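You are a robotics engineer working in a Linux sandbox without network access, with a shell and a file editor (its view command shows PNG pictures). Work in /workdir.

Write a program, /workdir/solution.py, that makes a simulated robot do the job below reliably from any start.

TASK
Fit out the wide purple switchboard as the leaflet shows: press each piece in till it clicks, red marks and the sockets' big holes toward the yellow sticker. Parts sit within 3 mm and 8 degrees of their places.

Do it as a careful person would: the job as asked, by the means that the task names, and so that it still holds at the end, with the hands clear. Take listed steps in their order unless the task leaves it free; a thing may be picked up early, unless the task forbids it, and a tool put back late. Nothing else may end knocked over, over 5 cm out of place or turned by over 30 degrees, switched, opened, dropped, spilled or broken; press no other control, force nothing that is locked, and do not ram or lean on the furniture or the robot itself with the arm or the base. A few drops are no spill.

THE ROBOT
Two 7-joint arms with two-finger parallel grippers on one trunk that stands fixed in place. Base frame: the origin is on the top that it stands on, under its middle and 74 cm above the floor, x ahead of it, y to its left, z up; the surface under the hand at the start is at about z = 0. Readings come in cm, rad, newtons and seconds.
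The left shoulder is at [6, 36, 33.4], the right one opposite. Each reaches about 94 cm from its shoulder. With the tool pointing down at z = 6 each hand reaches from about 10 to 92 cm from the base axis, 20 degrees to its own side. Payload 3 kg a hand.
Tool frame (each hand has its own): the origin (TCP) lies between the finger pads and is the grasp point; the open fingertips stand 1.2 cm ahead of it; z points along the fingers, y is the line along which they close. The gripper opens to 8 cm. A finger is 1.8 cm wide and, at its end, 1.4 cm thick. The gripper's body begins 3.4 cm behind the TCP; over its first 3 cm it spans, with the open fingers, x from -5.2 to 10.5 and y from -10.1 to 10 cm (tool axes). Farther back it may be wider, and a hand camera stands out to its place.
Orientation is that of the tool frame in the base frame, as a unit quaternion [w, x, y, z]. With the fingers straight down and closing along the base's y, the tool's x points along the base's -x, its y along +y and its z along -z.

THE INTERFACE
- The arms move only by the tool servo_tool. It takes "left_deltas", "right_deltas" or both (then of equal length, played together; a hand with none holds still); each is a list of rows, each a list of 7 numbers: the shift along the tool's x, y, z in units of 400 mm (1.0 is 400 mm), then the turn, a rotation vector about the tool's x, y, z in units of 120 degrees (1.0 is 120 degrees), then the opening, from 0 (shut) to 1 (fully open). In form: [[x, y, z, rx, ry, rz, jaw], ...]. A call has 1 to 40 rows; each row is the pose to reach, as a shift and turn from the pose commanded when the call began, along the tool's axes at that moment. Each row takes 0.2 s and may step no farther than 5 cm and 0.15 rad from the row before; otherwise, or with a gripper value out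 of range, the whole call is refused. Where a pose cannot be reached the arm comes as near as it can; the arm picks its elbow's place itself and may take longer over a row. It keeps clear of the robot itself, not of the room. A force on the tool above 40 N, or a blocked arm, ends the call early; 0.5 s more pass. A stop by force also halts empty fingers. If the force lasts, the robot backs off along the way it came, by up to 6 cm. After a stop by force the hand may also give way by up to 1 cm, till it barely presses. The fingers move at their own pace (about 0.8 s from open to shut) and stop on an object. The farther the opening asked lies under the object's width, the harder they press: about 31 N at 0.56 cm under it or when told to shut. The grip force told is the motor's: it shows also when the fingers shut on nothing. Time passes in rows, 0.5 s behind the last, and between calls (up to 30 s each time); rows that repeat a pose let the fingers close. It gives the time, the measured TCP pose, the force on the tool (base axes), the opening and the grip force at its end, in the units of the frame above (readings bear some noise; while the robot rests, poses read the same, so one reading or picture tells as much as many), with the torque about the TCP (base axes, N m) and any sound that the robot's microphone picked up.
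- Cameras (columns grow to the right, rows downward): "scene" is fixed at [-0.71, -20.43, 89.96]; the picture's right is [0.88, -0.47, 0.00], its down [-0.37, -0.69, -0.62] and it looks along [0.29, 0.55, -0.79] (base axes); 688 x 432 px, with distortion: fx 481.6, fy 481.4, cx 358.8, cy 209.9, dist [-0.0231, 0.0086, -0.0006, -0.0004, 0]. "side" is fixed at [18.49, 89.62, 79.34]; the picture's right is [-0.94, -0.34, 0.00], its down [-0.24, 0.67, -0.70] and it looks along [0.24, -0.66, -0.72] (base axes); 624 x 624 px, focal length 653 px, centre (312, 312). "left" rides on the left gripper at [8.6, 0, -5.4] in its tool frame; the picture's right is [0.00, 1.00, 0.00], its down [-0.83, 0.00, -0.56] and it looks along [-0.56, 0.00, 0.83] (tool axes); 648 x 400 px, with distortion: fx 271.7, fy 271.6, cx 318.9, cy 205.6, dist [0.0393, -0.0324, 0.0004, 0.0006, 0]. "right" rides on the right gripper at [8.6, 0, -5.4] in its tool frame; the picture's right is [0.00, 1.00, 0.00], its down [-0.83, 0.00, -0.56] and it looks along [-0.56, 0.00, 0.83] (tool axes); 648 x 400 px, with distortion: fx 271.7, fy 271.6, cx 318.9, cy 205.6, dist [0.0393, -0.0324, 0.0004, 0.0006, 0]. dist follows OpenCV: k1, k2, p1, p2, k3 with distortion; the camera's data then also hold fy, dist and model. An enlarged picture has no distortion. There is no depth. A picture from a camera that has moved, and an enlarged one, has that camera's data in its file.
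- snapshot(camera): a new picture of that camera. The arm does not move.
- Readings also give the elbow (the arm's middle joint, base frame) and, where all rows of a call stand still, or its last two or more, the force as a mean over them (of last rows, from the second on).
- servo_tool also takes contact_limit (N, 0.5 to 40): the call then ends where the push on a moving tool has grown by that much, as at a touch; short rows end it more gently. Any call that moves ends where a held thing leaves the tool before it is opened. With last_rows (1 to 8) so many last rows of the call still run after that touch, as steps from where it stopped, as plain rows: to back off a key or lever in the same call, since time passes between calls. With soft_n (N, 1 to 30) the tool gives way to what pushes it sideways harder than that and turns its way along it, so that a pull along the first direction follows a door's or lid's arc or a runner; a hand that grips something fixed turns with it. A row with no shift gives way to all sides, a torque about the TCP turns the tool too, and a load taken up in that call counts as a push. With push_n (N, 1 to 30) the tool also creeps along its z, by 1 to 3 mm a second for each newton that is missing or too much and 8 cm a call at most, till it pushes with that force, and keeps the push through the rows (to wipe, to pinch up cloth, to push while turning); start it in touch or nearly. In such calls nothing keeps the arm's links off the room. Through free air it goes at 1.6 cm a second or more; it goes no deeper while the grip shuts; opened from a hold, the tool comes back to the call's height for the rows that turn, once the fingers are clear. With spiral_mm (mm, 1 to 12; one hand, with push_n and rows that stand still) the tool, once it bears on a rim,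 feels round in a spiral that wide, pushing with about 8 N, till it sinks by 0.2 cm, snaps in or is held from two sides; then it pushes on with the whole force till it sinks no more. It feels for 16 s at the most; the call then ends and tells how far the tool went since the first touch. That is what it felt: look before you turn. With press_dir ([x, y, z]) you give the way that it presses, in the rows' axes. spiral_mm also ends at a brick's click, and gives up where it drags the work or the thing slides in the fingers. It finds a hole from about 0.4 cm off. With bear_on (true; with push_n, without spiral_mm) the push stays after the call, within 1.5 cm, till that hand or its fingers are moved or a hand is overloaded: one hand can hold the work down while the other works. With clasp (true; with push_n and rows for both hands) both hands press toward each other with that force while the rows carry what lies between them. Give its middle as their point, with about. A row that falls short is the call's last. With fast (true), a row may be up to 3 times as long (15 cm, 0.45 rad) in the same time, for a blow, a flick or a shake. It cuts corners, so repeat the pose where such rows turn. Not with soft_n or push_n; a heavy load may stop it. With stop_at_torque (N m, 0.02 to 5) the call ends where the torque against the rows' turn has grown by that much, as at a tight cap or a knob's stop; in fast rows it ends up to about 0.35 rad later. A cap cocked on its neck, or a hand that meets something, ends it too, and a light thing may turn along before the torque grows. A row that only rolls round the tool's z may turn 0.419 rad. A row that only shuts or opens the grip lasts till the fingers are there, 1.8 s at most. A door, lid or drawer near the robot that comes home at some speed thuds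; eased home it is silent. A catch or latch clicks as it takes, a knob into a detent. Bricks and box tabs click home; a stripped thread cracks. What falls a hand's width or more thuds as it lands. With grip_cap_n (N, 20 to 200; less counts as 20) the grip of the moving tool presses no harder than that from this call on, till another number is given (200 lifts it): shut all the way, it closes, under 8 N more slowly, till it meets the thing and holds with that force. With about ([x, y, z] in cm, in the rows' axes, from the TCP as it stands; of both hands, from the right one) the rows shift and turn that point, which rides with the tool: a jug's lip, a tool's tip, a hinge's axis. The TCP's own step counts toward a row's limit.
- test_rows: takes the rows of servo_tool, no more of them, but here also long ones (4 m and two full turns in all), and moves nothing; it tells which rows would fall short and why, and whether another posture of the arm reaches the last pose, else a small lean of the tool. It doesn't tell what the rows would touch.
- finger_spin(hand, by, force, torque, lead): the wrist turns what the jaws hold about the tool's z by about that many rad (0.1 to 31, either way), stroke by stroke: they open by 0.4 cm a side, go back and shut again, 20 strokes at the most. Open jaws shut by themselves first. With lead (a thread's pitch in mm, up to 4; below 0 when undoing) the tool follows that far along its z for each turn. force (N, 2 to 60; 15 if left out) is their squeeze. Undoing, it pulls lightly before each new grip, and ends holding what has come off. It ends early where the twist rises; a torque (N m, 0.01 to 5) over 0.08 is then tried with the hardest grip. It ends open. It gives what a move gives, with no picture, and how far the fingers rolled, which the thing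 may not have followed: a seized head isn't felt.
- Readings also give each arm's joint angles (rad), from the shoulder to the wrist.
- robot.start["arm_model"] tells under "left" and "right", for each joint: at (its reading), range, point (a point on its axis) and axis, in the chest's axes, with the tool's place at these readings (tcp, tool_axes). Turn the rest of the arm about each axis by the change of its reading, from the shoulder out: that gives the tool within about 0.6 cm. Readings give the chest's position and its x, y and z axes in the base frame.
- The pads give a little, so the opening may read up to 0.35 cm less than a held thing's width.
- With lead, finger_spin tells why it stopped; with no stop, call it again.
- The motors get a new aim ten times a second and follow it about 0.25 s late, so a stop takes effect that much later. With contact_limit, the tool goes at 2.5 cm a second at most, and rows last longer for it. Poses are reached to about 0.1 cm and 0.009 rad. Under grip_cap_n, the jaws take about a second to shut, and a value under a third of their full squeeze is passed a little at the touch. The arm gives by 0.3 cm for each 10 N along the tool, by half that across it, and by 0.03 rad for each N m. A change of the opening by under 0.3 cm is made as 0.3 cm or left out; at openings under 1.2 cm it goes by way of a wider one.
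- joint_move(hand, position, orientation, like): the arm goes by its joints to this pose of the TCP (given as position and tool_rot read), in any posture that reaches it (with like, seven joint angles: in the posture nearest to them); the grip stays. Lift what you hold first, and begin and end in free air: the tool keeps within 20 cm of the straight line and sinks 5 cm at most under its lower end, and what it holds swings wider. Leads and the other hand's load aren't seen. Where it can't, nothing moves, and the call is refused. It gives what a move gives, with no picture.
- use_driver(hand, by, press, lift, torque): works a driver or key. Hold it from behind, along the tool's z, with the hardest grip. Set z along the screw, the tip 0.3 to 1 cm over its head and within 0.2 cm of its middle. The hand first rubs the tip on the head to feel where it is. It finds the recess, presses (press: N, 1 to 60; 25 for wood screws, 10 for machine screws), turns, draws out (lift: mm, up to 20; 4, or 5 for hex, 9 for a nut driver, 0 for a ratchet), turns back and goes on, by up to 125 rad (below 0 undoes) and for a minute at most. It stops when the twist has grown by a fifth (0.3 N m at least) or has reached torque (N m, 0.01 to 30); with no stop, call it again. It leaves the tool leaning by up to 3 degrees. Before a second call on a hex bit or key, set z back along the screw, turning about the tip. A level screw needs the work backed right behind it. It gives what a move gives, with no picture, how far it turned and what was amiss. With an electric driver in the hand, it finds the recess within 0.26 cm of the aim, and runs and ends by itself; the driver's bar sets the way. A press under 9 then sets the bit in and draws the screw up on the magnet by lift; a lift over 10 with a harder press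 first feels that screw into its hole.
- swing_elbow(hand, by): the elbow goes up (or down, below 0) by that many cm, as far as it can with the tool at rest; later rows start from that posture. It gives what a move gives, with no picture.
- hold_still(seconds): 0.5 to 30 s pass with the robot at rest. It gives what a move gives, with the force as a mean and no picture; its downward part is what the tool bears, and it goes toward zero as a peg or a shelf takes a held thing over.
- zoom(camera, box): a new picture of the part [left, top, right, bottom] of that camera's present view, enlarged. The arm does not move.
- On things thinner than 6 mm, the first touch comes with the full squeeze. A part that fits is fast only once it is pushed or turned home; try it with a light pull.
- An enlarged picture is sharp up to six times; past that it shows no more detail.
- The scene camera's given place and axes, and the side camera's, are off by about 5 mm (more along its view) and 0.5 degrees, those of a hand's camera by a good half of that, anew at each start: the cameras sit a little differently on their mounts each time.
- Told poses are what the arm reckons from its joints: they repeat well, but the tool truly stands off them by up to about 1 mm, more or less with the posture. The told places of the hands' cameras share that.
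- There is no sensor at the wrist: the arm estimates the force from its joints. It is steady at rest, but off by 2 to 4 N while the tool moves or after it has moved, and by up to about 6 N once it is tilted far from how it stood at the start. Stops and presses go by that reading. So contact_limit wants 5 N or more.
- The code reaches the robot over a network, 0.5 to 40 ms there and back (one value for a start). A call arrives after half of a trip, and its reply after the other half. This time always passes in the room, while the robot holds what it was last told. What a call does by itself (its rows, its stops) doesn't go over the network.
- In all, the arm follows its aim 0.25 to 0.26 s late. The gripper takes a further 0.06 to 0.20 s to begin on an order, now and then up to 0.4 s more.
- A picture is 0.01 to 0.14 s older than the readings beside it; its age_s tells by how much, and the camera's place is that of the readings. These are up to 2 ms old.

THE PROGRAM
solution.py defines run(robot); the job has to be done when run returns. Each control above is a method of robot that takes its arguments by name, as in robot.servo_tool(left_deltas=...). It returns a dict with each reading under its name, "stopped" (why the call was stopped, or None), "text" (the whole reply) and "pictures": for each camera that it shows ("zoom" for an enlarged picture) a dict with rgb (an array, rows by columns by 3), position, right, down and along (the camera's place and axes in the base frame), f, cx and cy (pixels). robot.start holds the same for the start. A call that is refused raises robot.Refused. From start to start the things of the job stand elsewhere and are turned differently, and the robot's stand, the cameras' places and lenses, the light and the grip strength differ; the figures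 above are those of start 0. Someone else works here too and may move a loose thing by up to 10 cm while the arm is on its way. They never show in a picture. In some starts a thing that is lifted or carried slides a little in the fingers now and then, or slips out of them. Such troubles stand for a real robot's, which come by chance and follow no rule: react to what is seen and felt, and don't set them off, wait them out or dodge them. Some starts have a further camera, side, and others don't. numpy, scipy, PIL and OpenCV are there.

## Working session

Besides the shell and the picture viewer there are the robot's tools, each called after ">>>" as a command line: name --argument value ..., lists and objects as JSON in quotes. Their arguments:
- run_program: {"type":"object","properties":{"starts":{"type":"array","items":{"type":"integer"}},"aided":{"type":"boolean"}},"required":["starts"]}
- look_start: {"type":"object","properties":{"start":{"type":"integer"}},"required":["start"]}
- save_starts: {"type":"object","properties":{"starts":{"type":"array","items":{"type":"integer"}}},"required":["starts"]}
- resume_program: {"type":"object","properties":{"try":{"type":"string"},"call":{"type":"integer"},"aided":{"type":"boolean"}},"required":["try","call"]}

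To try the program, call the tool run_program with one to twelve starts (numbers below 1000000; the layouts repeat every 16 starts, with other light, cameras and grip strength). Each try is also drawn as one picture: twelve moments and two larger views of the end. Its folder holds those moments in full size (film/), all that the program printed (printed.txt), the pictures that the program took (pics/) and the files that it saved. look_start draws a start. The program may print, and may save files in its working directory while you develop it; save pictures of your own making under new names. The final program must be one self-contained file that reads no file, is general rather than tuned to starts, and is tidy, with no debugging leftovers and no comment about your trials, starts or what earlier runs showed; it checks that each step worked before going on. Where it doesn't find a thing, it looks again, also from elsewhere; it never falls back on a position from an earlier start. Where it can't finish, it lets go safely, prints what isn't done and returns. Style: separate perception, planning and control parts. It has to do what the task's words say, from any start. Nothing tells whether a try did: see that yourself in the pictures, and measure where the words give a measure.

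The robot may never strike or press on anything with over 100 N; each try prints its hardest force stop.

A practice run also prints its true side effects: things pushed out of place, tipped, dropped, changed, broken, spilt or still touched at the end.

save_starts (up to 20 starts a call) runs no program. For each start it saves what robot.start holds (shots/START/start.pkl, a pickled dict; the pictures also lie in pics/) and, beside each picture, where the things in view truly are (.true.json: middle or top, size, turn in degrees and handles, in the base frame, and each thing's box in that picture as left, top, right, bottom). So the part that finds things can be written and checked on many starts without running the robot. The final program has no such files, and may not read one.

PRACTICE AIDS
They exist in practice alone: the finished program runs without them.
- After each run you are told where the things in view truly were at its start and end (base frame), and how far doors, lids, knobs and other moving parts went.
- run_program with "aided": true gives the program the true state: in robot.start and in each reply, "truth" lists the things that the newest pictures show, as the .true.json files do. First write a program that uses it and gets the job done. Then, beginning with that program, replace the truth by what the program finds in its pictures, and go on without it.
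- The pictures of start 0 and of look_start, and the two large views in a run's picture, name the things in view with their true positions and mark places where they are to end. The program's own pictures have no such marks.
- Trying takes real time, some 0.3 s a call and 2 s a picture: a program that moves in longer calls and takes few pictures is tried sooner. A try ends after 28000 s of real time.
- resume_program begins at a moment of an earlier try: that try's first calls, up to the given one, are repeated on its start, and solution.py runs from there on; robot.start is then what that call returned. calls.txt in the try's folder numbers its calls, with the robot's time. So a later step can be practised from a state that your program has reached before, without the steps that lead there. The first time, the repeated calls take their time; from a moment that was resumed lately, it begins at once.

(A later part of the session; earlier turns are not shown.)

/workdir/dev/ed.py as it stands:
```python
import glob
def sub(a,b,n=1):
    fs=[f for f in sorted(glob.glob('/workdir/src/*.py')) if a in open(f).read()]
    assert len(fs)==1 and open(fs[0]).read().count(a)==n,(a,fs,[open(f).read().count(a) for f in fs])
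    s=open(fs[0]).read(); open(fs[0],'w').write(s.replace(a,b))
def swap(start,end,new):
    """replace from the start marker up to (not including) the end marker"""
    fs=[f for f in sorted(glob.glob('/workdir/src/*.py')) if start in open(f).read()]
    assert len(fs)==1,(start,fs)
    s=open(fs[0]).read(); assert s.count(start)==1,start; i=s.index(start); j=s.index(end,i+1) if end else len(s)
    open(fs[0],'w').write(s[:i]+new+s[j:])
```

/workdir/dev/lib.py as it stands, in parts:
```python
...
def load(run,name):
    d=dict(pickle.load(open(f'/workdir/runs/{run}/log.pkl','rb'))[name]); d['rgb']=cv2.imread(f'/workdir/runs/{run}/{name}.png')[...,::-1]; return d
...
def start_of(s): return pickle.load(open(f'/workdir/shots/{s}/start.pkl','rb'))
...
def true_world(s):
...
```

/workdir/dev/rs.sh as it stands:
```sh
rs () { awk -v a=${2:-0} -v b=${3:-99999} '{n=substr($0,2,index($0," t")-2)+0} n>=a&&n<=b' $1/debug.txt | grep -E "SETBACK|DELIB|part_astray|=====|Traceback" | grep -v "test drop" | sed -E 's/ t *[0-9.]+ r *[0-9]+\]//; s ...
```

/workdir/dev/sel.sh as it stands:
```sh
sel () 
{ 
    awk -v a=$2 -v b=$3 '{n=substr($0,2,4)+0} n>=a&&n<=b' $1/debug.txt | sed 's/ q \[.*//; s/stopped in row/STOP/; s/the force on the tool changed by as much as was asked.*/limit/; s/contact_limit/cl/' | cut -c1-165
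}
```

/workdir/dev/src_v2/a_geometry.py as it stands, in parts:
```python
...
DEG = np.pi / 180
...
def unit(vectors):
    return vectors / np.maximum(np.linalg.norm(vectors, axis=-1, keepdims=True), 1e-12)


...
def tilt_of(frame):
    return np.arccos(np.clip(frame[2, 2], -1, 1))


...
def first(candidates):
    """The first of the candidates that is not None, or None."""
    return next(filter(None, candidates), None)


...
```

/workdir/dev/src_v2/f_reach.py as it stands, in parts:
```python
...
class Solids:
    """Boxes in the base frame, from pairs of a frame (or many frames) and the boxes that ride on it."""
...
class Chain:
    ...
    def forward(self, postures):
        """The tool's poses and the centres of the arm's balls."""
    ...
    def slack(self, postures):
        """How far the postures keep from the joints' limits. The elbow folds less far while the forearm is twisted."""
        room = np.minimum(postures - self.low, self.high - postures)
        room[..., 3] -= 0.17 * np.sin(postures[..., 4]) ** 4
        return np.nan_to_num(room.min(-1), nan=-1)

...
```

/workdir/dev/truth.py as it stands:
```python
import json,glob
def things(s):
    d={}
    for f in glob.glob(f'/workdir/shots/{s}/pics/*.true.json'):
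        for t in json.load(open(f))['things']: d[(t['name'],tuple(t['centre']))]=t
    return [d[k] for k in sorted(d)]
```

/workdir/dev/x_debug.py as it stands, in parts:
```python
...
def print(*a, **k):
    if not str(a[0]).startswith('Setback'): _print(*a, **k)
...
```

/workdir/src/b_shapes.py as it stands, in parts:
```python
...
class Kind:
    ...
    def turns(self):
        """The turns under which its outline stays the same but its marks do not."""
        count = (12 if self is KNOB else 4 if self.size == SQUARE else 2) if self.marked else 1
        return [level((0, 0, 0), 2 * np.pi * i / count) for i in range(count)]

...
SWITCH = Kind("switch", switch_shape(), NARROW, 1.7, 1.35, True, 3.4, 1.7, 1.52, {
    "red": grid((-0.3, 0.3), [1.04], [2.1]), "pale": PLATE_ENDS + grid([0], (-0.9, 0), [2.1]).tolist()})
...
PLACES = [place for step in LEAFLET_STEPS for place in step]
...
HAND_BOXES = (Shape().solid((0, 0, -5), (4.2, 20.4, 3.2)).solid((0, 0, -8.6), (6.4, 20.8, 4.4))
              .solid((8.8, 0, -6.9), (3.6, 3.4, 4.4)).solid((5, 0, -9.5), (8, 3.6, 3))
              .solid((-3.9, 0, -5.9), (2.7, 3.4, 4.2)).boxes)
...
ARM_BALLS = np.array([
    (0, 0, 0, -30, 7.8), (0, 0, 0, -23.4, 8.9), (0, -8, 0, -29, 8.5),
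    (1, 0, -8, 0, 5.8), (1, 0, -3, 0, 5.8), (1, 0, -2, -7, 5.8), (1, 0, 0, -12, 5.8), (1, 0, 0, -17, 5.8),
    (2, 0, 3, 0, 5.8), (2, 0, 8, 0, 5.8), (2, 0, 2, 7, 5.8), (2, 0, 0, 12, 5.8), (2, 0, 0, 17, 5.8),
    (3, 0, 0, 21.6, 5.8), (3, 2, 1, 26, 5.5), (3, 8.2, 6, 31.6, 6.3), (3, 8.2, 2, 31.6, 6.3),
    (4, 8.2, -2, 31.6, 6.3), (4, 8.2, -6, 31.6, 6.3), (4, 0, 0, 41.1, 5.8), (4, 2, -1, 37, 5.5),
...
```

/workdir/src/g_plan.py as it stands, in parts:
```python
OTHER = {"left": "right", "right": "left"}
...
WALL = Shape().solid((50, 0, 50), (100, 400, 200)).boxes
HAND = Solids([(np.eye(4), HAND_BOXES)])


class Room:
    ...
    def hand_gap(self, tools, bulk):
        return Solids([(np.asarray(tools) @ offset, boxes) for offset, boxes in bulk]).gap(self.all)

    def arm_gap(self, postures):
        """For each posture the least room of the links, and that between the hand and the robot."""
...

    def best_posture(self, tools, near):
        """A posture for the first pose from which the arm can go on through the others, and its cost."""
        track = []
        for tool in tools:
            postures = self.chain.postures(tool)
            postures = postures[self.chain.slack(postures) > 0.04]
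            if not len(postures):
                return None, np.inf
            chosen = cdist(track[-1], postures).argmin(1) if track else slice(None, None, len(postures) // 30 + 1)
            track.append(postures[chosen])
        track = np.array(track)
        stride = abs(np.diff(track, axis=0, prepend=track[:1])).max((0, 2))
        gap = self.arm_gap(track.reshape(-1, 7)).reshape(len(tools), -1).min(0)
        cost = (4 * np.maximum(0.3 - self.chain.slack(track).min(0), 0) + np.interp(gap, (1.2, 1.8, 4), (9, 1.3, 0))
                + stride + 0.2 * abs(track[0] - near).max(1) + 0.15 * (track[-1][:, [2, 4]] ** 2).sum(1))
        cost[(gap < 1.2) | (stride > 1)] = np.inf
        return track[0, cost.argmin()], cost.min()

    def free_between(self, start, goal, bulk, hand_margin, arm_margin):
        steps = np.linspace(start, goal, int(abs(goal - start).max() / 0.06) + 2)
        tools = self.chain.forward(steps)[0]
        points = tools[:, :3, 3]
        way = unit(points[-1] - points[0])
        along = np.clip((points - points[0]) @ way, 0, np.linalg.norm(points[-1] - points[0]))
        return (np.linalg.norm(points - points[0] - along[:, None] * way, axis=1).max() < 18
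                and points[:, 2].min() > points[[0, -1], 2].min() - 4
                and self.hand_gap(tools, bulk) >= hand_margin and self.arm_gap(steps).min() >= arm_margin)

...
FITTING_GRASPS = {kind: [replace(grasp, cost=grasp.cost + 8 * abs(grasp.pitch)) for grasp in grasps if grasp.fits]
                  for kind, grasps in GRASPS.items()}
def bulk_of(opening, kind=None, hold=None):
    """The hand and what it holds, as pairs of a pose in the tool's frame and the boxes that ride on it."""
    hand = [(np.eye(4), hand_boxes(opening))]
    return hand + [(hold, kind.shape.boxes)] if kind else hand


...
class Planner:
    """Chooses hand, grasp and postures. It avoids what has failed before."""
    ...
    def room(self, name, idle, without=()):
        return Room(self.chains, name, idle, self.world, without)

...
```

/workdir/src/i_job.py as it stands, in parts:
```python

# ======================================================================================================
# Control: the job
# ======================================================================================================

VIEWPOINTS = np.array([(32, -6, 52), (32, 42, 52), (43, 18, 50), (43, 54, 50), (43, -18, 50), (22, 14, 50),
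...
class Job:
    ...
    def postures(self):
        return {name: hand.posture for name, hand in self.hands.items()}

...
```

>>> run_program --starts '[62,60,67,68,78,82]'

```text
start 62: the program ran to its end; ended at 659 s after 370 calls; force stops 1, the hardest at 40 N; side effects: none; picture: runs/041_start62/film.png
truly, at the start (base frame, cm): wide purple switchboard middle [31.5, 9.5, 2.5], turned -90.0 degrees; clip-in switch middle [31.3, 34.1, 1.1], turned -178.0 degrees; clip-in switch middle [57.1, 37.9, 1.1], turned -105.0 degrees; clip-in switch middle [39.4, 29.4, 1.1], turned -107.0 degrees; clip-in switch middle [17.9, 27.9, 1.1], turned 46.0 degrees; clip-in switch middle [24.1, 36.7, 1.1], turned 72.0 degrees; clip-in blank middle [43.0, 22.7, 0.9], turned -177.0 degrees; neon indicator middle [41.9, -21.8, 1.1], turned 72.0 degrees; clip-in socket middle [17.2, -12.4, 0.8], turned -69.0 degrees; clip-in socket middle [34.1, -10.5, 0.8], turned 75.0 degrees; fan regulator middle [27.9, -19.8, 2.0], turned 144.0 degrees; fuse holder middle [41.7, -10.9, 0.9], turned -176.0 degrees; regulator knob middle [24.1, -12.1, 0.9], turned 15.0 degrees; blue fuse middle [14.7, -0.4, 1.4], turned -20.0 degrees; switchboard leaflet middle [56.9, 9.5, 13.3], turned -90.0 degrees; yellow lamp dome middle [39.0, -30.0, 2.9], turned -90.0 degrees
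truly, at the end (base frame, cm): wide purple switchboard middle [31.8, 9.5, 2.5], turned -91.0 degrees; clip-in switch middle [27.8, 13.2, 4.7], turned -90.0 degrees; clip-in switch middle [27.7, 2.4, 4.7], turned -90.0 degrees; clip-in switch middle [27.9, 16.8, 4.7], turned -91.0 degrees; clip-in switch middle [27.8, 9.6, 4.7], turned -91.0 degrees; clip-in switch middle [27.8, 6.0, 4.7], turned -90.0 degrees; clip-in blank middle [27.7, -1.2, 4.5], turned 89.0 degrees; neon indicator middle [27.9, 20.4, 4.7], turned 89.0 degrees; clip-in socket middle [34.9, 14.6, 4.6], turned -91.0 degrees; clip-in socket middle [34.8, 7.7, 4.6], turned -91.0 degrees; fan regulator middle [34.7, 0.4, 4.6], turned -91.0 degrees; fuse holder middle [34.9, 20.3, 4.5], turned -91.0 degrees; regulator knob middle [34.7, 0.4, 6.3], turned -91.0 degrees; blue fuse middle [35.0, 20.3, 5.4], turned -90.0 degrees
All parts are fitted.

start 60: the program ran to its end; ended at 821 s after 415 calls; force stops 1, the hardest at 40 N; side effects: bx side tipped; bx side was pushed out of place; picture: runs/041_start60/film.png
truly, at the start (base frame, cm): wide purple switchboard middle [31.3, 11.6, 2.5], turned -94.0 degrees; clip-in switch middle [14.7, 6.2, 1.1], turned 67.0 degrees; clip-in switch middle [16.9, 23.8, 1.1], turned 122.0 degrees; clip-in switch middle [40.5, 33.3, 1.1], turned 8.0 degrees; clip-in switch middle [57.8, 36.6, 1.1], turned -52.0 degrees; clip-in switch middle [24.2, 35.6, 1.1], turned 59.0 degrees; clip-in blank middle [33.6, 33.4, 0.9], turned 156.0 degrees; neon indicator middle [16.7, -16.2, 1.1], turned -109.0 degrees; clip-in socket middle [2.6, -11.4, 0.8], turned 167.0 degrees; clip-in socket middle [12.5, 14.8, 0.8], turned 30.0 degrees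; fan regulator middle [32.2, -11.0, 2.0], turned -22.0 degrees; fuse holder middle [31.0, -19.7, 0.9], turned 23.0 degrees; regulator knob middle [24.2, -14.8, 0.9], turned 28.0 degrees; blue fuse middle [7.9, 22.9, 1.4], turned 101.0 degrees; switchboard leaflet middle [56.9, 9.5, 13.3], turned -90.0 degrees; long side middle [45.0, 51.0, 2.0], turned -2.0 degrees
truly, at the end (base frame, cm): wide purple switchboard middle [31.9, 11.7, 2.5], turned -95.0 degrees; clip-in switch middle [27.9, 12.0, 4.7], turned -95.0 degrees; clip-in switch middle [28.2, 15.6, 4.7], turned -95.0 degrees; clip-in switch middle [28.5, 19.2, 4.7], turned -95.0 degrees; clip-in switch middle [27.3, 4.8, 4.7], turned -94.0 degrees; clip-in switch middle [27.6, 8.4, 4.7], turned -96.0 degrees; clip-in blank middle [27.0, 1.2, 4.5], turned 85.0 degrees; neon indicator middle [28.8, 22.8, 4.7], turned -95.0 degrees; clip-in socket middle [34.7, 9.6, 4.6], turned -94.0 degrees; clip-in socket middle [35.3, 16.5, 4.6], turned -95.0 degrees; fan regulator middle [34.1, 2.3, 4.6], turned -95.0 degrees; fuse holder middle [35.8, 22.2, 4.5], turned 85.0 degrees; regulator knob middle [34.1, 2.3, 6.3], turned -95.0 degrees; blue fuse middle [35.8, 22.2, 5.4], turned 85.0 degrees
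All parts are fitted.

start 67: the program ran to its end; ended at 728 s after 403 calls; force stops 0; side effects: none; picture: runs/041_start67/film.png
truly, at the start (base frame, cm): wide purple switchboard middle [35.8, 13.2, 2.5], turned -89.0 degrees; clip-in switch middle [17.4, 20.2, 1.1], turned -79.0 degrees; clip-in switch middle [17.0, 13.4, 1.1], turned 118.0 degrees; clip-in switch middle [47.7, 6.9, 1.1], turned -178.0 degrees; clip-in switch middle [39.6, 32.5, 1.1], turned -18.0 degrees; clip-in switch middle [20.0, 26.9, 1.1], turned -160.0 degrees; clip-in blank middle [54.3, 42.6, 0.9], turned 32.0 degrees; neon indicator middle [27.9, -5.4, 1.1], turned -93.0 degrees; clip-in socket middle [53.4, -15.2, 0.8], turned 55.0 degrees; clip-in socket middle [24.8, -12.5, 0.8], turned 1.0 degrees; fan regulator middle [39.7, -10.4, 2.0], turned 93.0 degrees; fuse holder middle [12.7, 1.0, 0.9], turned 117.0 degrees; regulator knob middle [47.0, -1.9, 0.9], turned 80.0 degrees; blue fuse middle [24.1, 10.2, 1.4], turned 147.0 degrees; switchboard leaflet middle [61.9, 14.5, 13.3], turned -90.0 degrees; yellow lamp dome middle [44.0, -25.0, 2.9], turned -90.0 degrees
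truly, at the end (base frame, cm): wide purple switchboard middle [36.6, 13.2, 2.5], turned -89.0 degrees; clip-in switch middle [32.5, 20.4, 4.7], turned -89.0 degrees; clip-in switch middle [32.6, 13.2, 4.7], turned -89.0 degrees; clip-in switch middle [32.6, 16.8, 4.7], turned -89.0 degrees; clip-in switch middle [32.7, 6.0, 4.7], turned -89.0 degrees; clip-in switch middle [32.7, 9.6, 4.7], turned -90.0 degrees; clip-in blank middle [32.7, 2.4, 4.5], turned -89.0 degrees; neon indicator middle [32.5, 24.0, 4.7], turned -90.0 degrees; clip-in socket middle [39.6, 18.4, 4.6], turned -89.0 degrees; clip-in socket middle [39.6, 11.5, 4.6], turned -89.0 degrees; fan regulator middle [39.7, 4.2, 4.6], turned -89.0 degrees; fuse holder middle [39.5, 24.1, 4.5], turned 91.0 degrees; regulator knob middle [39.7, 4.2, 6.3], turned -90.0 degrees; blue fuse middle [39.5, 24.1, 5.4], turned 91.0 degrees
All parts are fitted.

start 68: the program ran to its end; ended at 956 s after 516 calls; force stops 1, the hardest at 40 N; side effects: none; picture: runs/041_start68/film.png
truly, at the start (base frame, cm): wide purple switchboard middle [31.5, 9.5, 2.5], turned -90.0 degrees; clip-in switch middle [3.2, 23.2, 1.1], turned -168.0 degrees; clip-in switch middle [50.0, 36.6, 1.1], turned -63.0 degrees; clip-in switch middle [42.7, 24.4, 1.1], turned -173.0 degrees; clip-in switch middle [10.0, 17.3, 1.1], turned -171.0 degrees; clip-in switch middle [24.7, 34.3, 1.1], turned -142.0 degrees; clip-in blank middle [33.3, 33.2, 0.9], turned -75.0 degrees; neon indicator middle [44.9, -20.3, 1.1], turned -105.0 degrees; clip-in socket middle [14.4, -14.1, 0.8], turned 138.0 degrees; clip-in socket middle [27.4, -11.4, 0.8], turned -15.0 degrees; fan regulator middle [40.4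, -10.0, 2.0], turned -105.0 degrees; fuse holder middle [30.5, -20.0, 0.9], turned 54.0 degrees; regulator knob middle [14.7, 7.1, 0.9], turned 34.0 degrees; blue fuse middle [20.2, 1.9, 1.4], turned 31.0 degrees; switchboard leaflet middle [56.9, 9.5, 13.3], turned -90.0 degrees; long side middle [45.0, 51.0, 2.0], turned -2.0 degrees
truly, at the end (base frame, cm): wide purple switchboard middle [31.2, 9.5, 2.5], turned -88.0 degrees; clip-in switch middle [27.4, 2.2, 4.7], turned -88.0 degrees; clip-in switch middle [27.2, 9.4, 4.7], turned -88.0 degrees; clip-in switch middle [26.9, 16.6, 4.7], turned -89.0 degrees; clip-in switch middle [27.3, 5.8, 4.7], turned -88.0 degrees; clip-in switch middle [27.0, 13.0, 4.7], turned -88.0 degrees; clip-in blank middle [27.6, -1.4, 4.5], turned -88.0 degrees; neon indicator middle [26.8, 20.2, 4.7], turned 92.0 degrees; clip-in socket middle [34.2, 7.8, 4.6], turned -88.0 degrees; clip-in socket middle [34.0, 14.7, 4.6], turned -88.0 degrees; fan regulator middle [34.5, 0.5, 4.6], turned -88.0 degrees; fuse holder middle [33.8, 20.4, 4.5], turned -88.0 degrees; regulator knob middle [34.5, 0.5, 6.3], turned -88.0 degrees; blue fuse middle [33.8, 20.4, 5.4], turned 92.0 degrees
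All parts are fitted.

start 78: the program ran to its end; ended at 1311 s after 612 calls; force stops 0; side effects: none; picture: runs/041_start78/film.png
truly, at the start (base frame, cm): wide purple switchboard middle [31.5, 9.5, 2.5], turned -90.0 degrees; clip-in switch middle [31.3, 34.1, 1.1], turned -178.0 degrees; clip-in switch middle [57.1, 38.0, 1.1], turned -105.0 degrees; clip-in switch middle [39.4, 29.4, 1.1], turned -107.0 degrees; clip-in switch middle [17.9, 27.9, 1.1], turned 46.0 degrees; clip-in switch middle [24.1, 36.7, 1.1], turned 72.0 degrees; clip-in blank middle [43.0, 22.7, 0.9], turned -177.0 degrees; neon indicator middle [41.9, -21.8, 1.1], turned 72.0 degrees; clip-in socket middle [17.2, -12.4, 0.8], turned -69.0 degrees; clip-in socket middle [34.1, -10.5, 0.8], turned 75.0 degrees; fan regulator middle [27.9, -19.8, 2.0], turned 144.0 degrees; fuse holder middle [41.7, -10.9, 0.9], turned -176.0 degrees; regulator knob middle [24.2, -12.1, 0.9], turned 15.0 degrees; blue fuse middle [14.7, -0.4, 1.4], turned -20.0 degrees; switchboard leaflet middle [56.9, 9.5, 13.3], turned -90.0 degrees; long side middle [45.0, 51.0, 2.0], turned -2.0 degrees
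truly, at the end (base frame, cm): wide purple switchboard middle [31.8, 9.6, 2.5], turned -90.0 degrees; clip-in switch middle [27.8, 13.2, 4.7], turned -90.0 degrees; clip-in switch middle [27.9, 2.4, 4.7], turned -90.0 degrees; clip-in switch middle [27.8, 16.8, 4.7], turned -90.0 degrees; clip-in switch middle [27.8, 9.6, 4.7], turned -90.0 degrees; clip-in switch middle [27.9, 6.0, 4.7], turned -90.0 degrees; clip-in blank middle [27.9, -1.2, 4.5], turned 90.0 degrees; neon indicator middle [27.8, 20.4, 4.7], turned 90.0 degrees; clip-in socket middle [34.8, 14.7, 4.6], turned -90.0 degrees; clip-in socket middle [34.9, 7.8, 4.6], turned -90.0 degrees; fan regulator middle [34.9, 0.5, 4.6], turned -90.0 degrees; fuse holder middle [34.8, 20.4, 4.5], turned -90.0 degrees; regulator knob middle [34.9, 0.5, 6.3], turned -89.0 degrees; blue fuse middle [34.8, 20.4, 5.4], turned -90.0 degrees
All parts are fitted.

start 82: the program ran to its end; ended at 1037 s after 481 calls; force stops 4, the hardest at 40 N; side effects: none; picture: runs/041_start82/film.png
truly, at the start (base frame, cm): wide purple switchboard middle [36.5, 34.5, 2.5], turned -90.0 degrees; clip-in switch middle [44.0, 54.4, 1.1], turned 28.0 degrees; clip-in switch middle [21.5, 52.8, 1.1], turned -78.0 degrees; clip-in switch middle [17.2, 59.2, 1.1], turned -71.0 degrees; clip-in switch middle [47.8, 39.9, 1.1], turned 7.0 degrees; clip-in switch middle [35.7, 59.9, 1.1], turned 131.0 degrees; clip-in blank middle [47.5, 62.4, 0.9], turned 97.0 degrees; neon indicator middle [17.4, 9.3, 1.1], turned -173.0 degrees; clip-in socket middle [22.1, 35.4, 0.8], turned -174.0 degrees; clip-in socket middle [33.3, 11.8, 0.8], turned -154.0 degrees; fan regulator middle [44.3, 12.4, 2.0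], turned 123.0 degrees; fuse holder middle [14.0, 21.3, 0.9], turned 159.0 degrees; regulator knob middle [20.8, 28.3, 0.9], turned 120.0 degrees; blue fuse middle [24.6, 47.5, 1.4], turned 1.0 degrees; yellow lamp dome middle [44.0, -5.0, 2.9], turned -90.0 degrees; shade ring middle [44.0, -12.5, 0.6], turned -90.0 degrees
truly, at the end (base frame, cm): wide purple switchboard middle [36.9, 35.3, 2.5], turned -90.0 degrees; clip-in switch middle [32.9, 35.3, 4.7], turned -90.0 degrees; clip-in switch middle [32.9, 38.9, 4.7], turned -90.0 degrees; clip-in switch middle [32.8, 28.1, 4.7], turned -91.0 degrees; clip-in switch middle [32.9, 42.5, 4.7], turned -90.0 degrees; clip-in switch middle [32.8, 31.7, 4.7], turned -90.0 degrees; clip-in blank middle [32.8, 24.5, 4.5], turned 90.0 degrees; neon indicator middle [32.9, 46.1, 4.7], turned 90.0 degrees; clip-in socket middle [39.9, 33.4, 4.6], turned -90.0 degrees; clip-in socket middle [39.9, 40.3, 4.6], turned -90.0 degrees; fan regulator middle [39.8, 26.1, 4.6], turned -90.0 degrees; fuse holder middle [39.9, 46.0, 4.5], turned -90.0 degrees; regulator knob middle [39.8, 26.1, 6.3], turned -90.0 degrees; blue fuse middle [40.0, 46.0, 5.4], turned 90.0 degrees
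All parts are fitted.
```

```bash
cd /workdir/runs; . ../dev/rs.sh; for s in 60 78 82; do echo "== $s"; rs 041_start$s; done; grep -H "leaflets \[" 041*/debug.txt | sed 's/array//g' | cut -c1-110
```

```text
== 60
== 78
[ 238 !! the left arm finds no free way
[ 361 !! the fingers did not close on the fuse
[ 388 ~ fuse 4: [19.84 8.26 0.01] y155.4 t0.3 score 0.54 sup 0.90
[ 400 ~ fuse 4: [17.69 -2.74 2.87] y-33.9 t106.4 score 0.00 sup 0.05
[ 409 ~ fuse 4: [19.94 8.21 0.02] y155.5 t0.9 score 0.53 sup 0.86
[ 427 ~ fuse 4: [19.93 8.18 0.01] y155.5 t0.6 score 0.42 sup 0.83
[ 464 ~ fuse 3: [ 24.06 -29.94 0.88] y173.9 t41.7 score 0.07 sup 0.37
[ 464 => NONE
[ 464 !! no fuse is to be seen where it can be taken
[ 486 ~ fuse 4: [19.94 8.19 0.02] y155.7 t0.6 score 0.53 sup 0.89
[ 495 ~ fuse 4: [17.55 -2.87 3.07] y43.7 t108.1 score 0.00 sup 0.04
[ 513 ~ fuse 4: [19.97 8.19 0.01] y155.5 t0.6 score 0.43 sup 0.81
[ 553 ~ fuse 4: [ 24.16 -30.1 1.54] y99.9 t74.5 score 0.12 sup 0.36
[ 553 => NONE
[ 553 !! no fuse is to be seen where it can be taken
[ 579 ~ fuse 4: [17.52 -2.8 3.59] y38.9 t112.7 score 0.00 sup 0.07
[ 588 ~ fuse 4: [19.81 8.24 0.02] y155.2 t1.1 score 0.64 sup 0.90
[ 588 => fuse right from [19.81 8.24 0.02] y155.2 t1.1 cost 1.3 grasp 0.0 w 3.6 p0 r0 o0.0 sh0.0 direct
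== 82
[ 136 !! the fingers met something beside the switch
[ 158 ~ switch 2: [47.55 45.57 0. ] y2.6 t0.0 score 0.94 sup 0.94
041_start60/debug.txt:      leaflets [([47.16,  9.74]), ([ 48.82, -54.21])] (24.9s)
041_start62/debug.txt:      leaflets [([47.26,  9.53]), ([ 48.76, -54.48])] (21.0s)
041_start67/debug.txt:      leaflets [([52.16, 14.53]), ([ 53.77, -49.33])] (44.1s)
041_start68/debug.txt:      leaflets [([47.18,  9.6 ]), ([ 48.9 , -54.38])] (49.3s)
041_start78/debug.txt:      leaflets [([47.25,  9.49]), ([ 48.56, -54.4 ])] (23.8s)
041_start82/debug.txt:      leaflets [([52.63, 34.11]), ([ 53.75, -29.5 ])] (32.1s)
```

View /workdir/runs/041_start60/film.png

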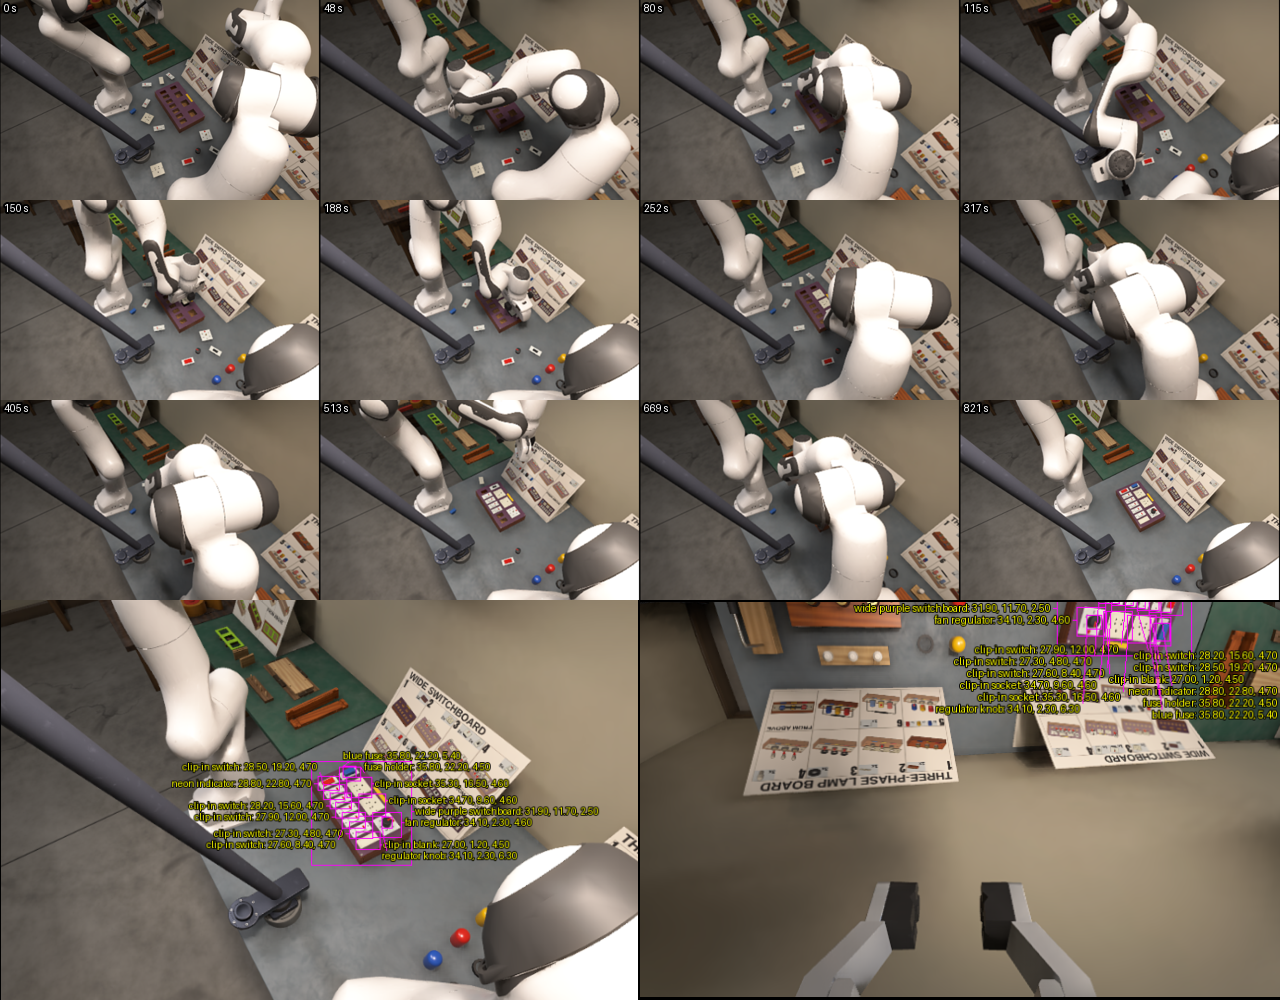

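```bash
cd /workdir/runs; . ../dev/sel.sh; grep "===========" 041_start60/debug.txt | cut -c1-14,47-200 | sed -n 9,13p; n=$(grep "=========== switch.*from \[57" 041_start60/debug.txt | head -1 | cut -c2-5); sel 041_start60 $n $((n+18)) | cut -c1-14,22-120; sed -n '/^def find_clutter/,/^def /p' ../src/e_find.py; sed -n '/^class Grasp/,/^class Stop/p' ../src/g_plan.py | sed -n '30,140p'
```

```text
[ 184 t 352.3 = switch (0.0, -4, -1.35) right from [14.56  6.5  -0.  ] y67.5 t0.0 cost 3.7 grasp 0.0 w 5.8 p0 r0 o0.0 sh0.0 direct (0.1s)
[ 208 t 393.0 = switch (3.6, -4, -1.35) right from [24.15 35.68 -0.  ] y59.6 t0.0 cost 2.7 grasp 0.0 w 2.7 p0 r0 o0.0 sh0.0 STAGE [ 36. -12.   0.] y-94.6 t0.0 (10.0s)
[ 222 t 434.1 = switch (3.6, -4, -1.35) right from [ 36. -12.   0.] y-94.6 t0.0 cost 3.0 grasp 0.0 w 5.8 p0 r0 o0.0 sh0.0 direct (0.1s)
[ 245 t 471.1 = switch (7.2, -4, -1.35) left from [57.75 36.76 -0.  ] y-51.6 t0.0 cost 3.8 grasp 2.2 w 5.8 p45 r0 o0.0 sh0.4 STAGE [ 36. -12.   0.] y130.5 t0.0 (11.1s)
[ 263 t 525.9 = switch (7.2, -4, -1.35) left from [ 36. -12.   0.] y130.5 t0.0 cost 3.7 grasp 0.0 w 5.8 p0 r0 o0.0 sh0.0 direct (0.3s)
[ 245 t 471.1        servo r 4  [27.63  8.33 14.  ] F [ 1.5  0.9 -2.7] o 6.38  
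[ 245 t 471.1  next_transfer =========== switch (7.2, -4, -1.35) left from [57.75 36.76 -0.  ] y-51.6 t0.0 cost 3
[ 246 t 485.4        joint r 0  [ 53.98 -28.93  65.59] F [ 0.3  2.6 -2.1] o 6.38  
[ 247 t 486.6        joint r 0  [ 46.24 -42.14  71.96] F [ 1.   1.7 -2.1] o 6.38  
[ 248 t 491.6        joint l 0  [31.87 30.38 17.44] F [ 0.8 -1.  -0.6] o 3.69  
[ 249 t 493.4        joint l 0  [36.48 50.   10.89] F [ 0.   0.  -1.5] o 3.69  
[ 250 t 495.6        joint l 0  [56.08 38.94 14.02] F [-2.3  0.8  0.5] o 3.69  
[ 251 t 495.6  review switch [57.93 36.59 -0.  ] y-51.7 t0.0 (0.1s)
[ 252 t 496.9        servo l 1  [56.07 38.94 14.01] F [-2.1  0.9  0.6] o 6.99  
[ 253 t 501.6        servo l 21 {'cl': 12} [56.23 38.72  4.25] F [-2.   0.2  0.8] o 6.99  
[ 254 t 504.1        servo l 10 {'cl': 12} [57.54 37.12  2.13] F [-2.2  0.7  0.7] o 6.99  
[ 255 t 505.6        servo l 1  [57.53 37.11  2.12] F [-2.1  0.6  1. ] o 5.74  
[ 256 t 507.3        servo l 6  [56.22 38.67 14.08] F [-2.5  0.3 -0.1] o 5.74  
[ 257 t 509.7        joint l 0  [32.26 55.51  8.69] F [-0.3  0.1 -0.9] o 5.74  
[ 258 t 512.9        joint l 0  [42.46 14.64 34.84] F [-0.3 -0.6 -1.5] o 5.74  
[ 259 t 515.7        joint l 0  [ 37.76 -14.09  13.97] F [ 0.4 -1.  -1.9] o 5.74  
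[ 260 t 520.4        servo l 21 {'cl': 12} [ 37.84 -14.05   4.29] F [ 0.5 -0.9 -1.5] o 5.74  
[ 261 t 523.1        servo l 11 {'cl': 7} [ 36.41 -12.49   2.12] F [ 0.5 -2.  -0.4] o 5.74  
[ 262 t 524.0        servo l 1  [ 36.41 -12.48   2.01] F [ 0.9 -1.9 -0.9] o 6.8  
[ 263 t 525.9        servo l 7  [ 37.75 -14.15  14.02] F [-0.1 -0.7 -0.8] o 6.8  
[ 263 t 525.9  next_transfer =========== switch (7.2, -4, -1.35) left from [ 36. -12.   0.] y130.5 t0.0 cost 3.7 
def find_clutter(sights, fixed, world):
    """Points where the strongly coloured things of other jobs may stand: no view shows the bare top behind them."""
    points = grid(np.arange(0, 68), np.arange(-45, 80), (2.5, 4, 5.5))
    views, screens = [view for views, _ in sights for view in views], [fingers for _, fingers in sights]
    known = fixed + world.large_things() + world.small_things()
    top = colour_of_top(views, known + screens, world.board)
    coloured, bare = np.zeros((2, len(points)), bool)
    for view in views:
        index = np.flatnonzero(view.shows(points) & ~bare)
        if len(index):
            rgb = view.colour(points[index]) / top
            strong = (np.ptp(rgb, axis=1) > 0.6 * rgb.mean(1) + 0.05) & (rgb[:, 1] < rgb.max(1))
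            index, strong = (values[visible(points[index], view, screens)] for values in (index, strong))
            bare[index[~strong]] = True
            index = index[strong]
            behind = view.eye + (points[index] - view.eye) * view.eye[2] / (view.eye[2] - points[index, 2:])
            explained = [hidden(behind, view.eye, frame, boxes, 1.2).any(1) for frame, boxes in known]
            coloured[index[~np.any(explained, axis=0)]] = True
    return points[coloured & ~bare]

    @property
    def fits(self):
        """Whether the part can be set into its place with it."""
        plain = -20 * DEG < self.pitch < 35 * DEG and not (self.roll or self.skew or self.offset or self.by_foot)
        return plain and (self.across == 1 or self.kind.size != NARROW)

    def seen_from(self, turn):
        point = rot(2, self.yaw) @ X * self.offset
        point[2] = self.kind.foot[1] if self.by_foot else self.kind.grip
        return inverse(pose(point, turn) @ pose(-Z * (HOLD_DEPTH + self.shallow)))

    def hold(self):
        """The part's pose in the tool's frame as the fingers come in."""
        return self.seen_from(downward(self.yaw + self.skew, self.pitch) @ rot(0, self.roll))

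    def held(self):
        """And once they have squared it."""
        return self.seen_from(downward(self.yaw, self.pitch))

    def purchase(self):
        """How far the two faces that are held reach in from the pads' rims; the less of the two."""
        centre, half = self.kind.shape.boxes[0 if self.by_foot or self.kind is KNOB else 1]
        along = span(1, 0.05) * self.size[1 - self.across] / 2 * (self.kind is not KNOB)
        faces = grid((-1, 1), along, centre[2] + span(1, 0.25) * half[2])[:, [1, 0, 2]] * (1, self.width / 2, 1)
        x, _, z = carry(self.hold @ level((0, 0, 0), self.yaw), faces).T
        return np.minimum(PAD_HALF - abs(x), PAD_FRONT - z).reshape(2, -1).max(1).min()

    @property
    def parting(self):
        """The opening that lets the part go free."""
        return self.kind.size[self.across] + 1

    def releases(self):
        """Poses about the origin in which the part can be let go on or just over the top: the one nearest to upright
        and, if it would not stand in that, the one nearest to lying on its side."""
        frames = []
        for tilt in np.arange(0, 155, 5) * DEG:
            frame = pose(turn=rot(2, self.yaw) @ rot(1, -np.sign(self.pitch) * tilt) @ rot(2, -self.yaw))
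            frame = raised(frame, -lowest(frame, self.kind.shape.boxes))
            drop = max(0.3 - lowest(frame @ inverse(self.held), hand_boxes(FULL_OPENING)), 0)
            if drop <= 0.3 + 0.8 * tilt:
                frames.append(raised(frame, drop))
        on_its_side = sorted(frames[1:], key=lambda frame: abs(frame[2, 2]))[:1]
        return frames[:1] + (on_its_side if frames and tilt_of(frames[0]) > self.kind.toppling else [])


class Pinch:
    """A hold on a stray part by whatever faces the fingers meet. It only serves to move the part as it lies."""
    width, purchase = 1.2, PAD_HALF

    def __init__(self, part, turn, lift):
        corners = carry(part.frame, part.kind.corners)
        across = (corners - part.middle) @ turn[:, 1]
        point = part.middle + lift * Z + (across.min() + across.max()) / 2 * turn[:, 1]
        self.hold = self.held = inverse(pose(point, turn) @ pose(-Z * HOLD_DEPTH)) @ part.frame
        self.span = np.ptp(across)
        self.parting = self.span + 1
        self.cost = self.span + 3 * lift + 3 * (np.pi - tilt_of(turn))
        self.releases = [pose((0.3 - corners[:, 2].min()) * Z - point * (1, 1, 0)) @ part.frame]


def pinches_of(part):
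    pinches = [Pinch(part, downward(yaw * DEG, pitch * DEG), lift)
               for yaw, pitch, lift in itertools.product(range(0, 360, 15), range(-30, 46, 15), (0, 0.4, 0.8))]
    return sorted((pinch for pinch in pinches if pinch.span < FULL_OPENING - 0.8), key=lambda pinch: pinch.cost)


def grasps_of(kind, frame=None):
    """The grasps of an upright part, or of a stray one at the frame, the plain ones first.
    Those of a stray one are the plainer the nearer to upright they can set it down."""
    stray, round_one = frame is not None, kind is KNOB
    skews = (0,) if stray or round_one else (0, -15, 15, -30, 30)
    rolls = (0, -8, 8, -16, 16) if stray else (0, -8, 8)
    insets = () if round_one else ((0.7, 2), (0.3, 3)) if stray else ((0.7, 2),)
    grasps = []
    for yaw, pitch in itertools.product(range(0, 360, 15 if round_one else 90), range(-180, 180, 15)):
        turn = (frame[:3, :3] if stray else np.eye(3)) @ downward(yaw * DEG, pitch * DEG)
        lean = (np.pi - tilt_of(turn)) / DEG
        if lean > 50:
            continue
        depths = (0, 0.25, 0.5, 0.72) if stray else (min(abs(pitch) / 60, 0.4),)
        for roll, skew, shallow, by_foot in itertools.product(rolls, skews, depths, {False, abs(pitch) >= 90}):
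            cost = (lean / 20 + abs(roll) / 2.7 + abs(skew) / 4 + 12 * shallow ** 2 * stray
                    + max(pitch - 50, -30 - pitch, 0) / 3)
            grasp = Grasp(kind, *np.radians([yaw, pitch, roll, skew]), 0, shallow, by_foot, cost)
            grasps.append(grasp)
            for side, (inset, more) in itertools.product((-1, 1), insets):
                offset = side * (grasp.size[1 - grasp.across] / 2 - inset)
                grasps.append(replace(grasp, offset=offset, cost=cost + more))
    return sorted((grasp for grasp in grasps if grasp.span < FULL_OPENING - 1.2), key=lambda grasp: grasp.cost)


GRASPS = {kind: grasps_of(kind) for kind in KINDS}
FITTING_GRASPS = {kind: [replace(grasp, cost=grasp.cost + 8 * abs(grasp.pitch)) for grasp in grasps if grasp.fits]
                  for kind, grasps in GRASPS.items()}


def bulk_of(opening, kind=None, hold=None):
    """The hand and what it holds, as pairs of a pose in the tool's frame and the boxes that ride on it."""
    hand = [(np.eye(4), hand_boxes(opening))]
    return hand + [(hold, kind.shape.boxes)] if kind else hand


@dataclass
class Stop:
```

```bash
cd /workdir/dev; export OMP_NUM_THREADS=1; python3 - <<'EOF'
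from ed import *
sub('''    def best_posture(self, tools, near):
''','''    def height(self, postures, bulk):
        """How high over the top the links, the hand and its load stay in these postures."""
        tools, balls = self.chain.forward(postures)
        hand = Solids([(tools @ offset, boxes) for offset, boxes in bulk])
        return min((hand.centres[:, 2] - (abs(hand.turns[:, 2]) * hand.halves).sum(1)).min(),
                   (balls[..., 2] - ARM_BALLS[:, 4])[:, self.chain.link > 2].min())

    def best_posture(self, tools, near):
''')
EOF
cat > pa.py <<'EOF'
from lib import *
def trips():
    out=[]
    for p in sorted(glob.glob('/workdir/runs/0[34]*/jumps.pkl')):
        run=p.split('/')[-2]
        if run[:3] not in ('035','036','038','039','041'): continue
        J=[j for j in pickle.load(open(p,'rb')) if j['after'] is not None]; cur=None
        for j in J:
            if cur and cur['hand']==j['hand'] and cur['call']==j['call']-1: cur['path'].append(np.array(j['like'])); cur['call']=j['call']
            else:
                cur=dict(run=run,hand=j['hand'],call=j['call'],start=np.array(j['before'][j['hand']]),idle=np.array(j['before'][OTHER[j['hand']]]),path=[np.array(j['like'])]); out.append(cur)
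    return out
_P={}
def room_of(t):
    s=int(t['run'].split('start')[1])%16
    if s not in _P:
        w=true_world(s); w.loose=[]; w.fitted=list(PLACES); _P[s]=Planner(start_of(s),w)
    return _P[s].room(t['hand'],t['idle'])
BULK=bulk_of(5.8,SWITCH,FITTING_GRASPS[SWITCH][0].held)
if __name__=='__main__':
    T=trips(); print(len(T),np.bincount([len(t['path']) for t in T])); H=[]
    for t in T:
        r=room_of(t); qs=[t['start']]+t['path']
        H.append((r.height([qs[0],qs[-1]],BULK),r.height(np.concatenate([np.linspace(a,b,30) for a,b in zip(qs,qs[1:])]),BULK),len(t['path'])))
    H=np.array(H); print('ends',np.percentile(H[:,0],(0,1,5,25,50)))
    for n in (1,2,3): print(n,'path',np.percentile(H[H[:,2]==n,1],(0,1,5,25,50)))
    print([(h,int((H[:,1]<h).sum())) for h in (5,6,7,8,9,10)])
EOF
python3 pa.py; cd ../runs; . ../dev/sel.sh; grep "===========" 041_start78/debug.txt | cut -c1-14,47-200 | sed -n 10,14p; sel 041_start78 232 246 | cut -c1-14,22-120
```

```text
2309 [   0 1714  587    7    0    1]
ends [ 6.116 11.264 11.708 11.965 12.011]
1 path [ 6.116  8.925 10.368 11.846 12.02 ]
2 path [ 2.672  6.22   7.681 10.963 11.997]
3 path [ 4.236  4.484  5.475  8.988 11.574]
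[(5, 4), (6, 6), (7, 19), (8, 53), (9, 116), (10, 189)]
[ 205 t 366.6 = switch (3.6, -4, -1.35) right from [33. 33.  0.] y134.7 t0.0 cost 3.0 grasp 0.0 w 5.8 p0 r0 o0.0 sh0.0 direct (0.1s)
[ 228 t 404.6 = switch (7.2, -4, -1.35) left from [57.3  37.96  0.  ] y-105.5 t0.0 cost 9.2 grasp 7.2 w 2.7 p30 r0 o2.2 sh0.4 STAGE [ 36. -12.   0.] y44.5 t0.0 (2.3s)
[ 245 t 450.9 = switch (7.2, -4, -1.35) left from [ 36. -12.   0.] y0.0 t0.0 cost 0.7 grasp 0.0 w 2.7 p0 r0 o0.0 sh0.0 STAGE [ 36. -12.   0.] y-45.5 t0.0 (1.6s)
[ 257 t 478.2 = switch (7.2, -4, -1.35) left from [ 36. -12.   0.] y-45.5 t0.0 cost 2.8 grasp 0.0 w 5.8 p0 r0 o0.0 sh0.0 direct (0.1s)
[ 279 t 512.7 = blank (10.8, -4, -1.35) left from [43.03 22.65 -0.  ] y2.3 t0.0 cost 3.0 grasp 0.0 w 5.8 p0 r0 o0.0 sh0.0 direct (0.1s)
[ 232 t 418.6        joint l 0  [53.51 39.52 14.01] F [-0.7  1.8 -1.4] o 6.2  
[ 233 t 418.6  review switch [57.11 38.01  0.  ] y-105.4 t0.0 (0.1s)
[ 234 t 419.9        servo l 1  [53.51 39.54 14.01] F [ 0.2  2.3 -1.6] o 4.5  
[ 235 t 424.4        servo l 20 {'cl': 12} [53.34 39.58  4.89] F [1.  1.9 0.9] o 4.5  
[ 236 t 427.1        servo l 11 {'cl': 12} [54.6  38.79  2.28] F [-1.   1.5  0.3] o 4.5  
[ 237 t 428.7        servo l 1  [54.6 38.8  2.3] F [-1.3  1.3  0.7] o 2.6  
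[ 238 t 430.4        servo l 6  [53.36 39.65 13.94] F [-0.2  1.2 -1.8] o 2.57  
[ 238 t 430.4  !!!!!! SETBACK the left arm finds no free way
[ 239 t 434.8        joint l 0  [28.45 57.93 17.55] F [0.9 0.6 2.2] o 2.57  
[ 240 t 437.3        joint l 0  [37.44 14.75 13.45] F [1.4 3.6 1. ] o 2.57  
[ 241 t 440.9        joint l 0  [ 36.   -16.12  14.  ] F [0.6 1.7 1.6] o 2.57  
[ 242 t 445.4        servo l 20 {'cl': 12} [ 35.99 -16.2    4.87] F [1.1 2.  2. ] o 2.57  
[ 243 t 448.1        servo l 11 {'cl': 7} [ 35.99 -14.67   2.32] F [ 0.6 -1.8  5.1] o 2.57  
[ 244 t 449.0        servo l 1  [ 36.   -14.57   2.19] F [ 0.6 -0.2  0.9] o 3.69  
[ 245 t 450.9        servo l 7  [ 35.98 -16.17  14.04] F [-0.4  0.2 -0.4] o 3.69  
[ 245 t 450.9  next_transfer =========== switch (7.2, -4, -1.35) left from [ 36. -12.   0.] y0.0 t0.0 cost 0.7 gr
[ 246 t 454.4        joint l 0  [ 36.03 -12.02  14.02] F [-0.9  0.   0.8] o 3.69  
```

```bash
cd /workdir/dev; export OMP_NUM_THREADS=1; python3 - <<'EOF'
from ed import *
swap('    def free_between(self, start, goal, bulk, hand_margin, arm_margin):','''

# ======================================================================================================
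# Planning: grasps and transfers''','''    def margins(self, postures, bulk):
        """The room of the hand, that of the arm, and their height, one after the other."""
        yield self.height(postures, bulk)
        yield self.hand_gap(self.chain.forward(postures)[0], bulk)
        yield self.arm_gap(postures).min()

    def free_between(self, start, goal, bulk, least):
        steps = np.linspace(start, goal, int(abs(goal - start).max() / 0.06) + 2)
        points = self.chain.forward(steps)[0][:, :3, 3]
        way = unit(points[-1] - points[0])
        along = np.clip((points - points[0]) @ way, 0, np.linalg.norm(points[-1] - points[0]))
        return (np.linalg.norm(points - points[0] - along[:, None] * way, axis=1).max() < 18
                and points[:, 2].min() > points[[0, -1], 2].min() - 4
                and all(map(np.greater, self.margins(steps, bulk), least)))

    def paths(self, start, goal, bulk):
        """Lists of postures that lead to the goal along straight joint moves, the short ones first."""
        least = np.minimum(MARGINS, np.subtract(list(self.margins([start, goal], bulk)), (1, 0.3, 0.3)))

        def extended(routes, via):
            near = sorted(routes[1:], key=lambda route: np.linalg.norm(route[-1] - via))[:2]
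            return first(route + [via] for route in routes[:1] + near if self.free_between(route[-1], via, bulk, least))

        if self.free_between(start, goal, bulk, least):
            yield [goal]
        random = np.random.default_rng(0)
        vias = start + random.uniform(0, 1, (1500, 1)) * (goal - start)
        vias += random.normal(size=vias.shape) * random.uniform(0.05, 0.8, (len(vias), 1))
        vias = vias[self.chain.slack(vias) > 0.06]
        outward, backward = [[start]], [[goal]]
        for via in sorted(vias, key=lambda via: np.linalg.norm(via - start) + np.linalg.norm(via - goal)):
            if all(map(np.greater, self.margins([via], bulk), least + 1)):
                there, back = extended(outward, via), extended(backward, via)
                if there and back:
                    yield there[1:] + back[-2::-1]
                elif there or back:
                    (outward if there else backward).append(there or back)
''')
sub('''        """The room of the hand, that of the arm, and their height, one after the other."""''','''        """The least height in these postures, the least room of the hand, and that of the arm."""''')
sub('''HAND = Solids([(np.eye(4), HAND_BOXES)])
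''','''HAND = Solids([(np.eye(4), HAND_BOXES)])
MARGINS = (10.5, 2.5, 2.5)    # kept on the way: a height that clears what lies on the top, and room for hand and arm
''')
EOF
cat > pa2.py <<'EOF'
from pa import *
from multiprocessing import Pool
def job(t):
    r=room_of(t); t0=time.process_time(); p=next(r.paths(t['start'],t['path'][-1],BULK),None); dt=time.process_time()-t0
    if p is None: return 0,dt,0,0
    qs=[t['start']]+p; L=lambda qs:sum(abs(a-b).max() for a,b in zip(qs,qs[1:]))
    return len(p),dt,r.height(np.concatenate([np.linspace(a,b,30) for a,b in zip(qs,qs[1:])]),BULK),L(qs)-L([t['start']]+t['path'])
if __name__=='__main__':
    T=trips()
    with Pool(2) as p: R=np.array(p.map(job,T,20))
    print(np.bincount(R[:,0].astype(int)),'time',np.percentile(R[:,1],(50,90,99,100)),'h',np.percentile(R[R[:,0]>0,2],(0,1,5)),'dL',np.percentile(R[:,3],(1,50,99)))
    for t,r in zip(T,R):
        if r[0]==0 or r[1]>5 or 0<r[2]<9: print(t['run'],t['call'],t['hand'],r,np.array(list(room_of(t).margins([t['start'],t['path'][-1]],BULK))))
EOF
time python3 pa2.py
```

```text
[   0 1587  505  183   20   11    2    0    0    1] time [0.005 0.03  0.457 2.114] h [ 6.116 10.53  10.816] dL [-0.072  0.     0.262]
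035_start13 283 left [2.    0.016 6.246 0.01 ] [6.246 1.246 3.147]
035_start13 287 left [1.    0.005 6.116 0.   ] [6.116 0.366 9.69 ]
035_start8 412 right [2.    0.015 8.413 0.055] [8.413 4.    1.114]
036_start23 1050 left [1.    0.002 7.091 0.   ] [7.091 4.    8.931]
036_start23 1054 left [2.    0.016 7.174 0.   ] [7.174 4.    9.028]
039_start68 258 right [1.    0.002 8.427 0.   ] [8.427 4.    3.987]
039_start68 261 right [3.    0.018 8.305 0.037] [8.455 4.    4.008]
real	0m32.557s
user	1m1.318s
sys	0m1.544s
```

```bash
cd /workdir/dev; export OMP_NUM_THREADS=1; python3 - <<'EOF'
from pa import *
for t in trips():
    r=room_of(t)
    if r.height([t['path'][-1]],BULK)<10.5:
        q=t['path'][-1]; T,b=r.chain.forward(q); low=(b[0,:,2]-ARM_BALLS[:,4]); low[r.chain.link<=2]=99
        print(t['run'],t['call'],t['hand'],T[0,:3,3].round(1),'lean',round(180-tilt_of(T[0])/DEG),'ball',low.argmin(),round(low.min(),1),b[0,low.argmin()].round(0),'h',round(r.height([q],BULK),1))
EOF
```

```text
035_start13 283 left [21.1  1.1  8.6] lean 28 ball 30 15.9 [19. -5. 21.] h 6.2
036_start23 1039 left [ 32.3 -39.4  12.3] lean 10 ball 30 21.0 [ 34. -38.  26.] h 10.0
036_start23 1050 left [ 29.3 -42.2   9.7] lean 18 ball 30 17.9 [ 32. -39.  23.] h 7.1
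039_start68 254 right [13.6 22.  12.1] lean 7 ball 30 20.8 [14. 20. 26.] h 9.9
039_start68 256 right [16.1 20.7 12.5] lean 6 ball 30 21.4 [17. 19. 26.] h 10.4
039_start68 258 right [13.7 21.6 10.8] lean 11 ball 30 19.4 [16. 20. 24.] h 8.4
```

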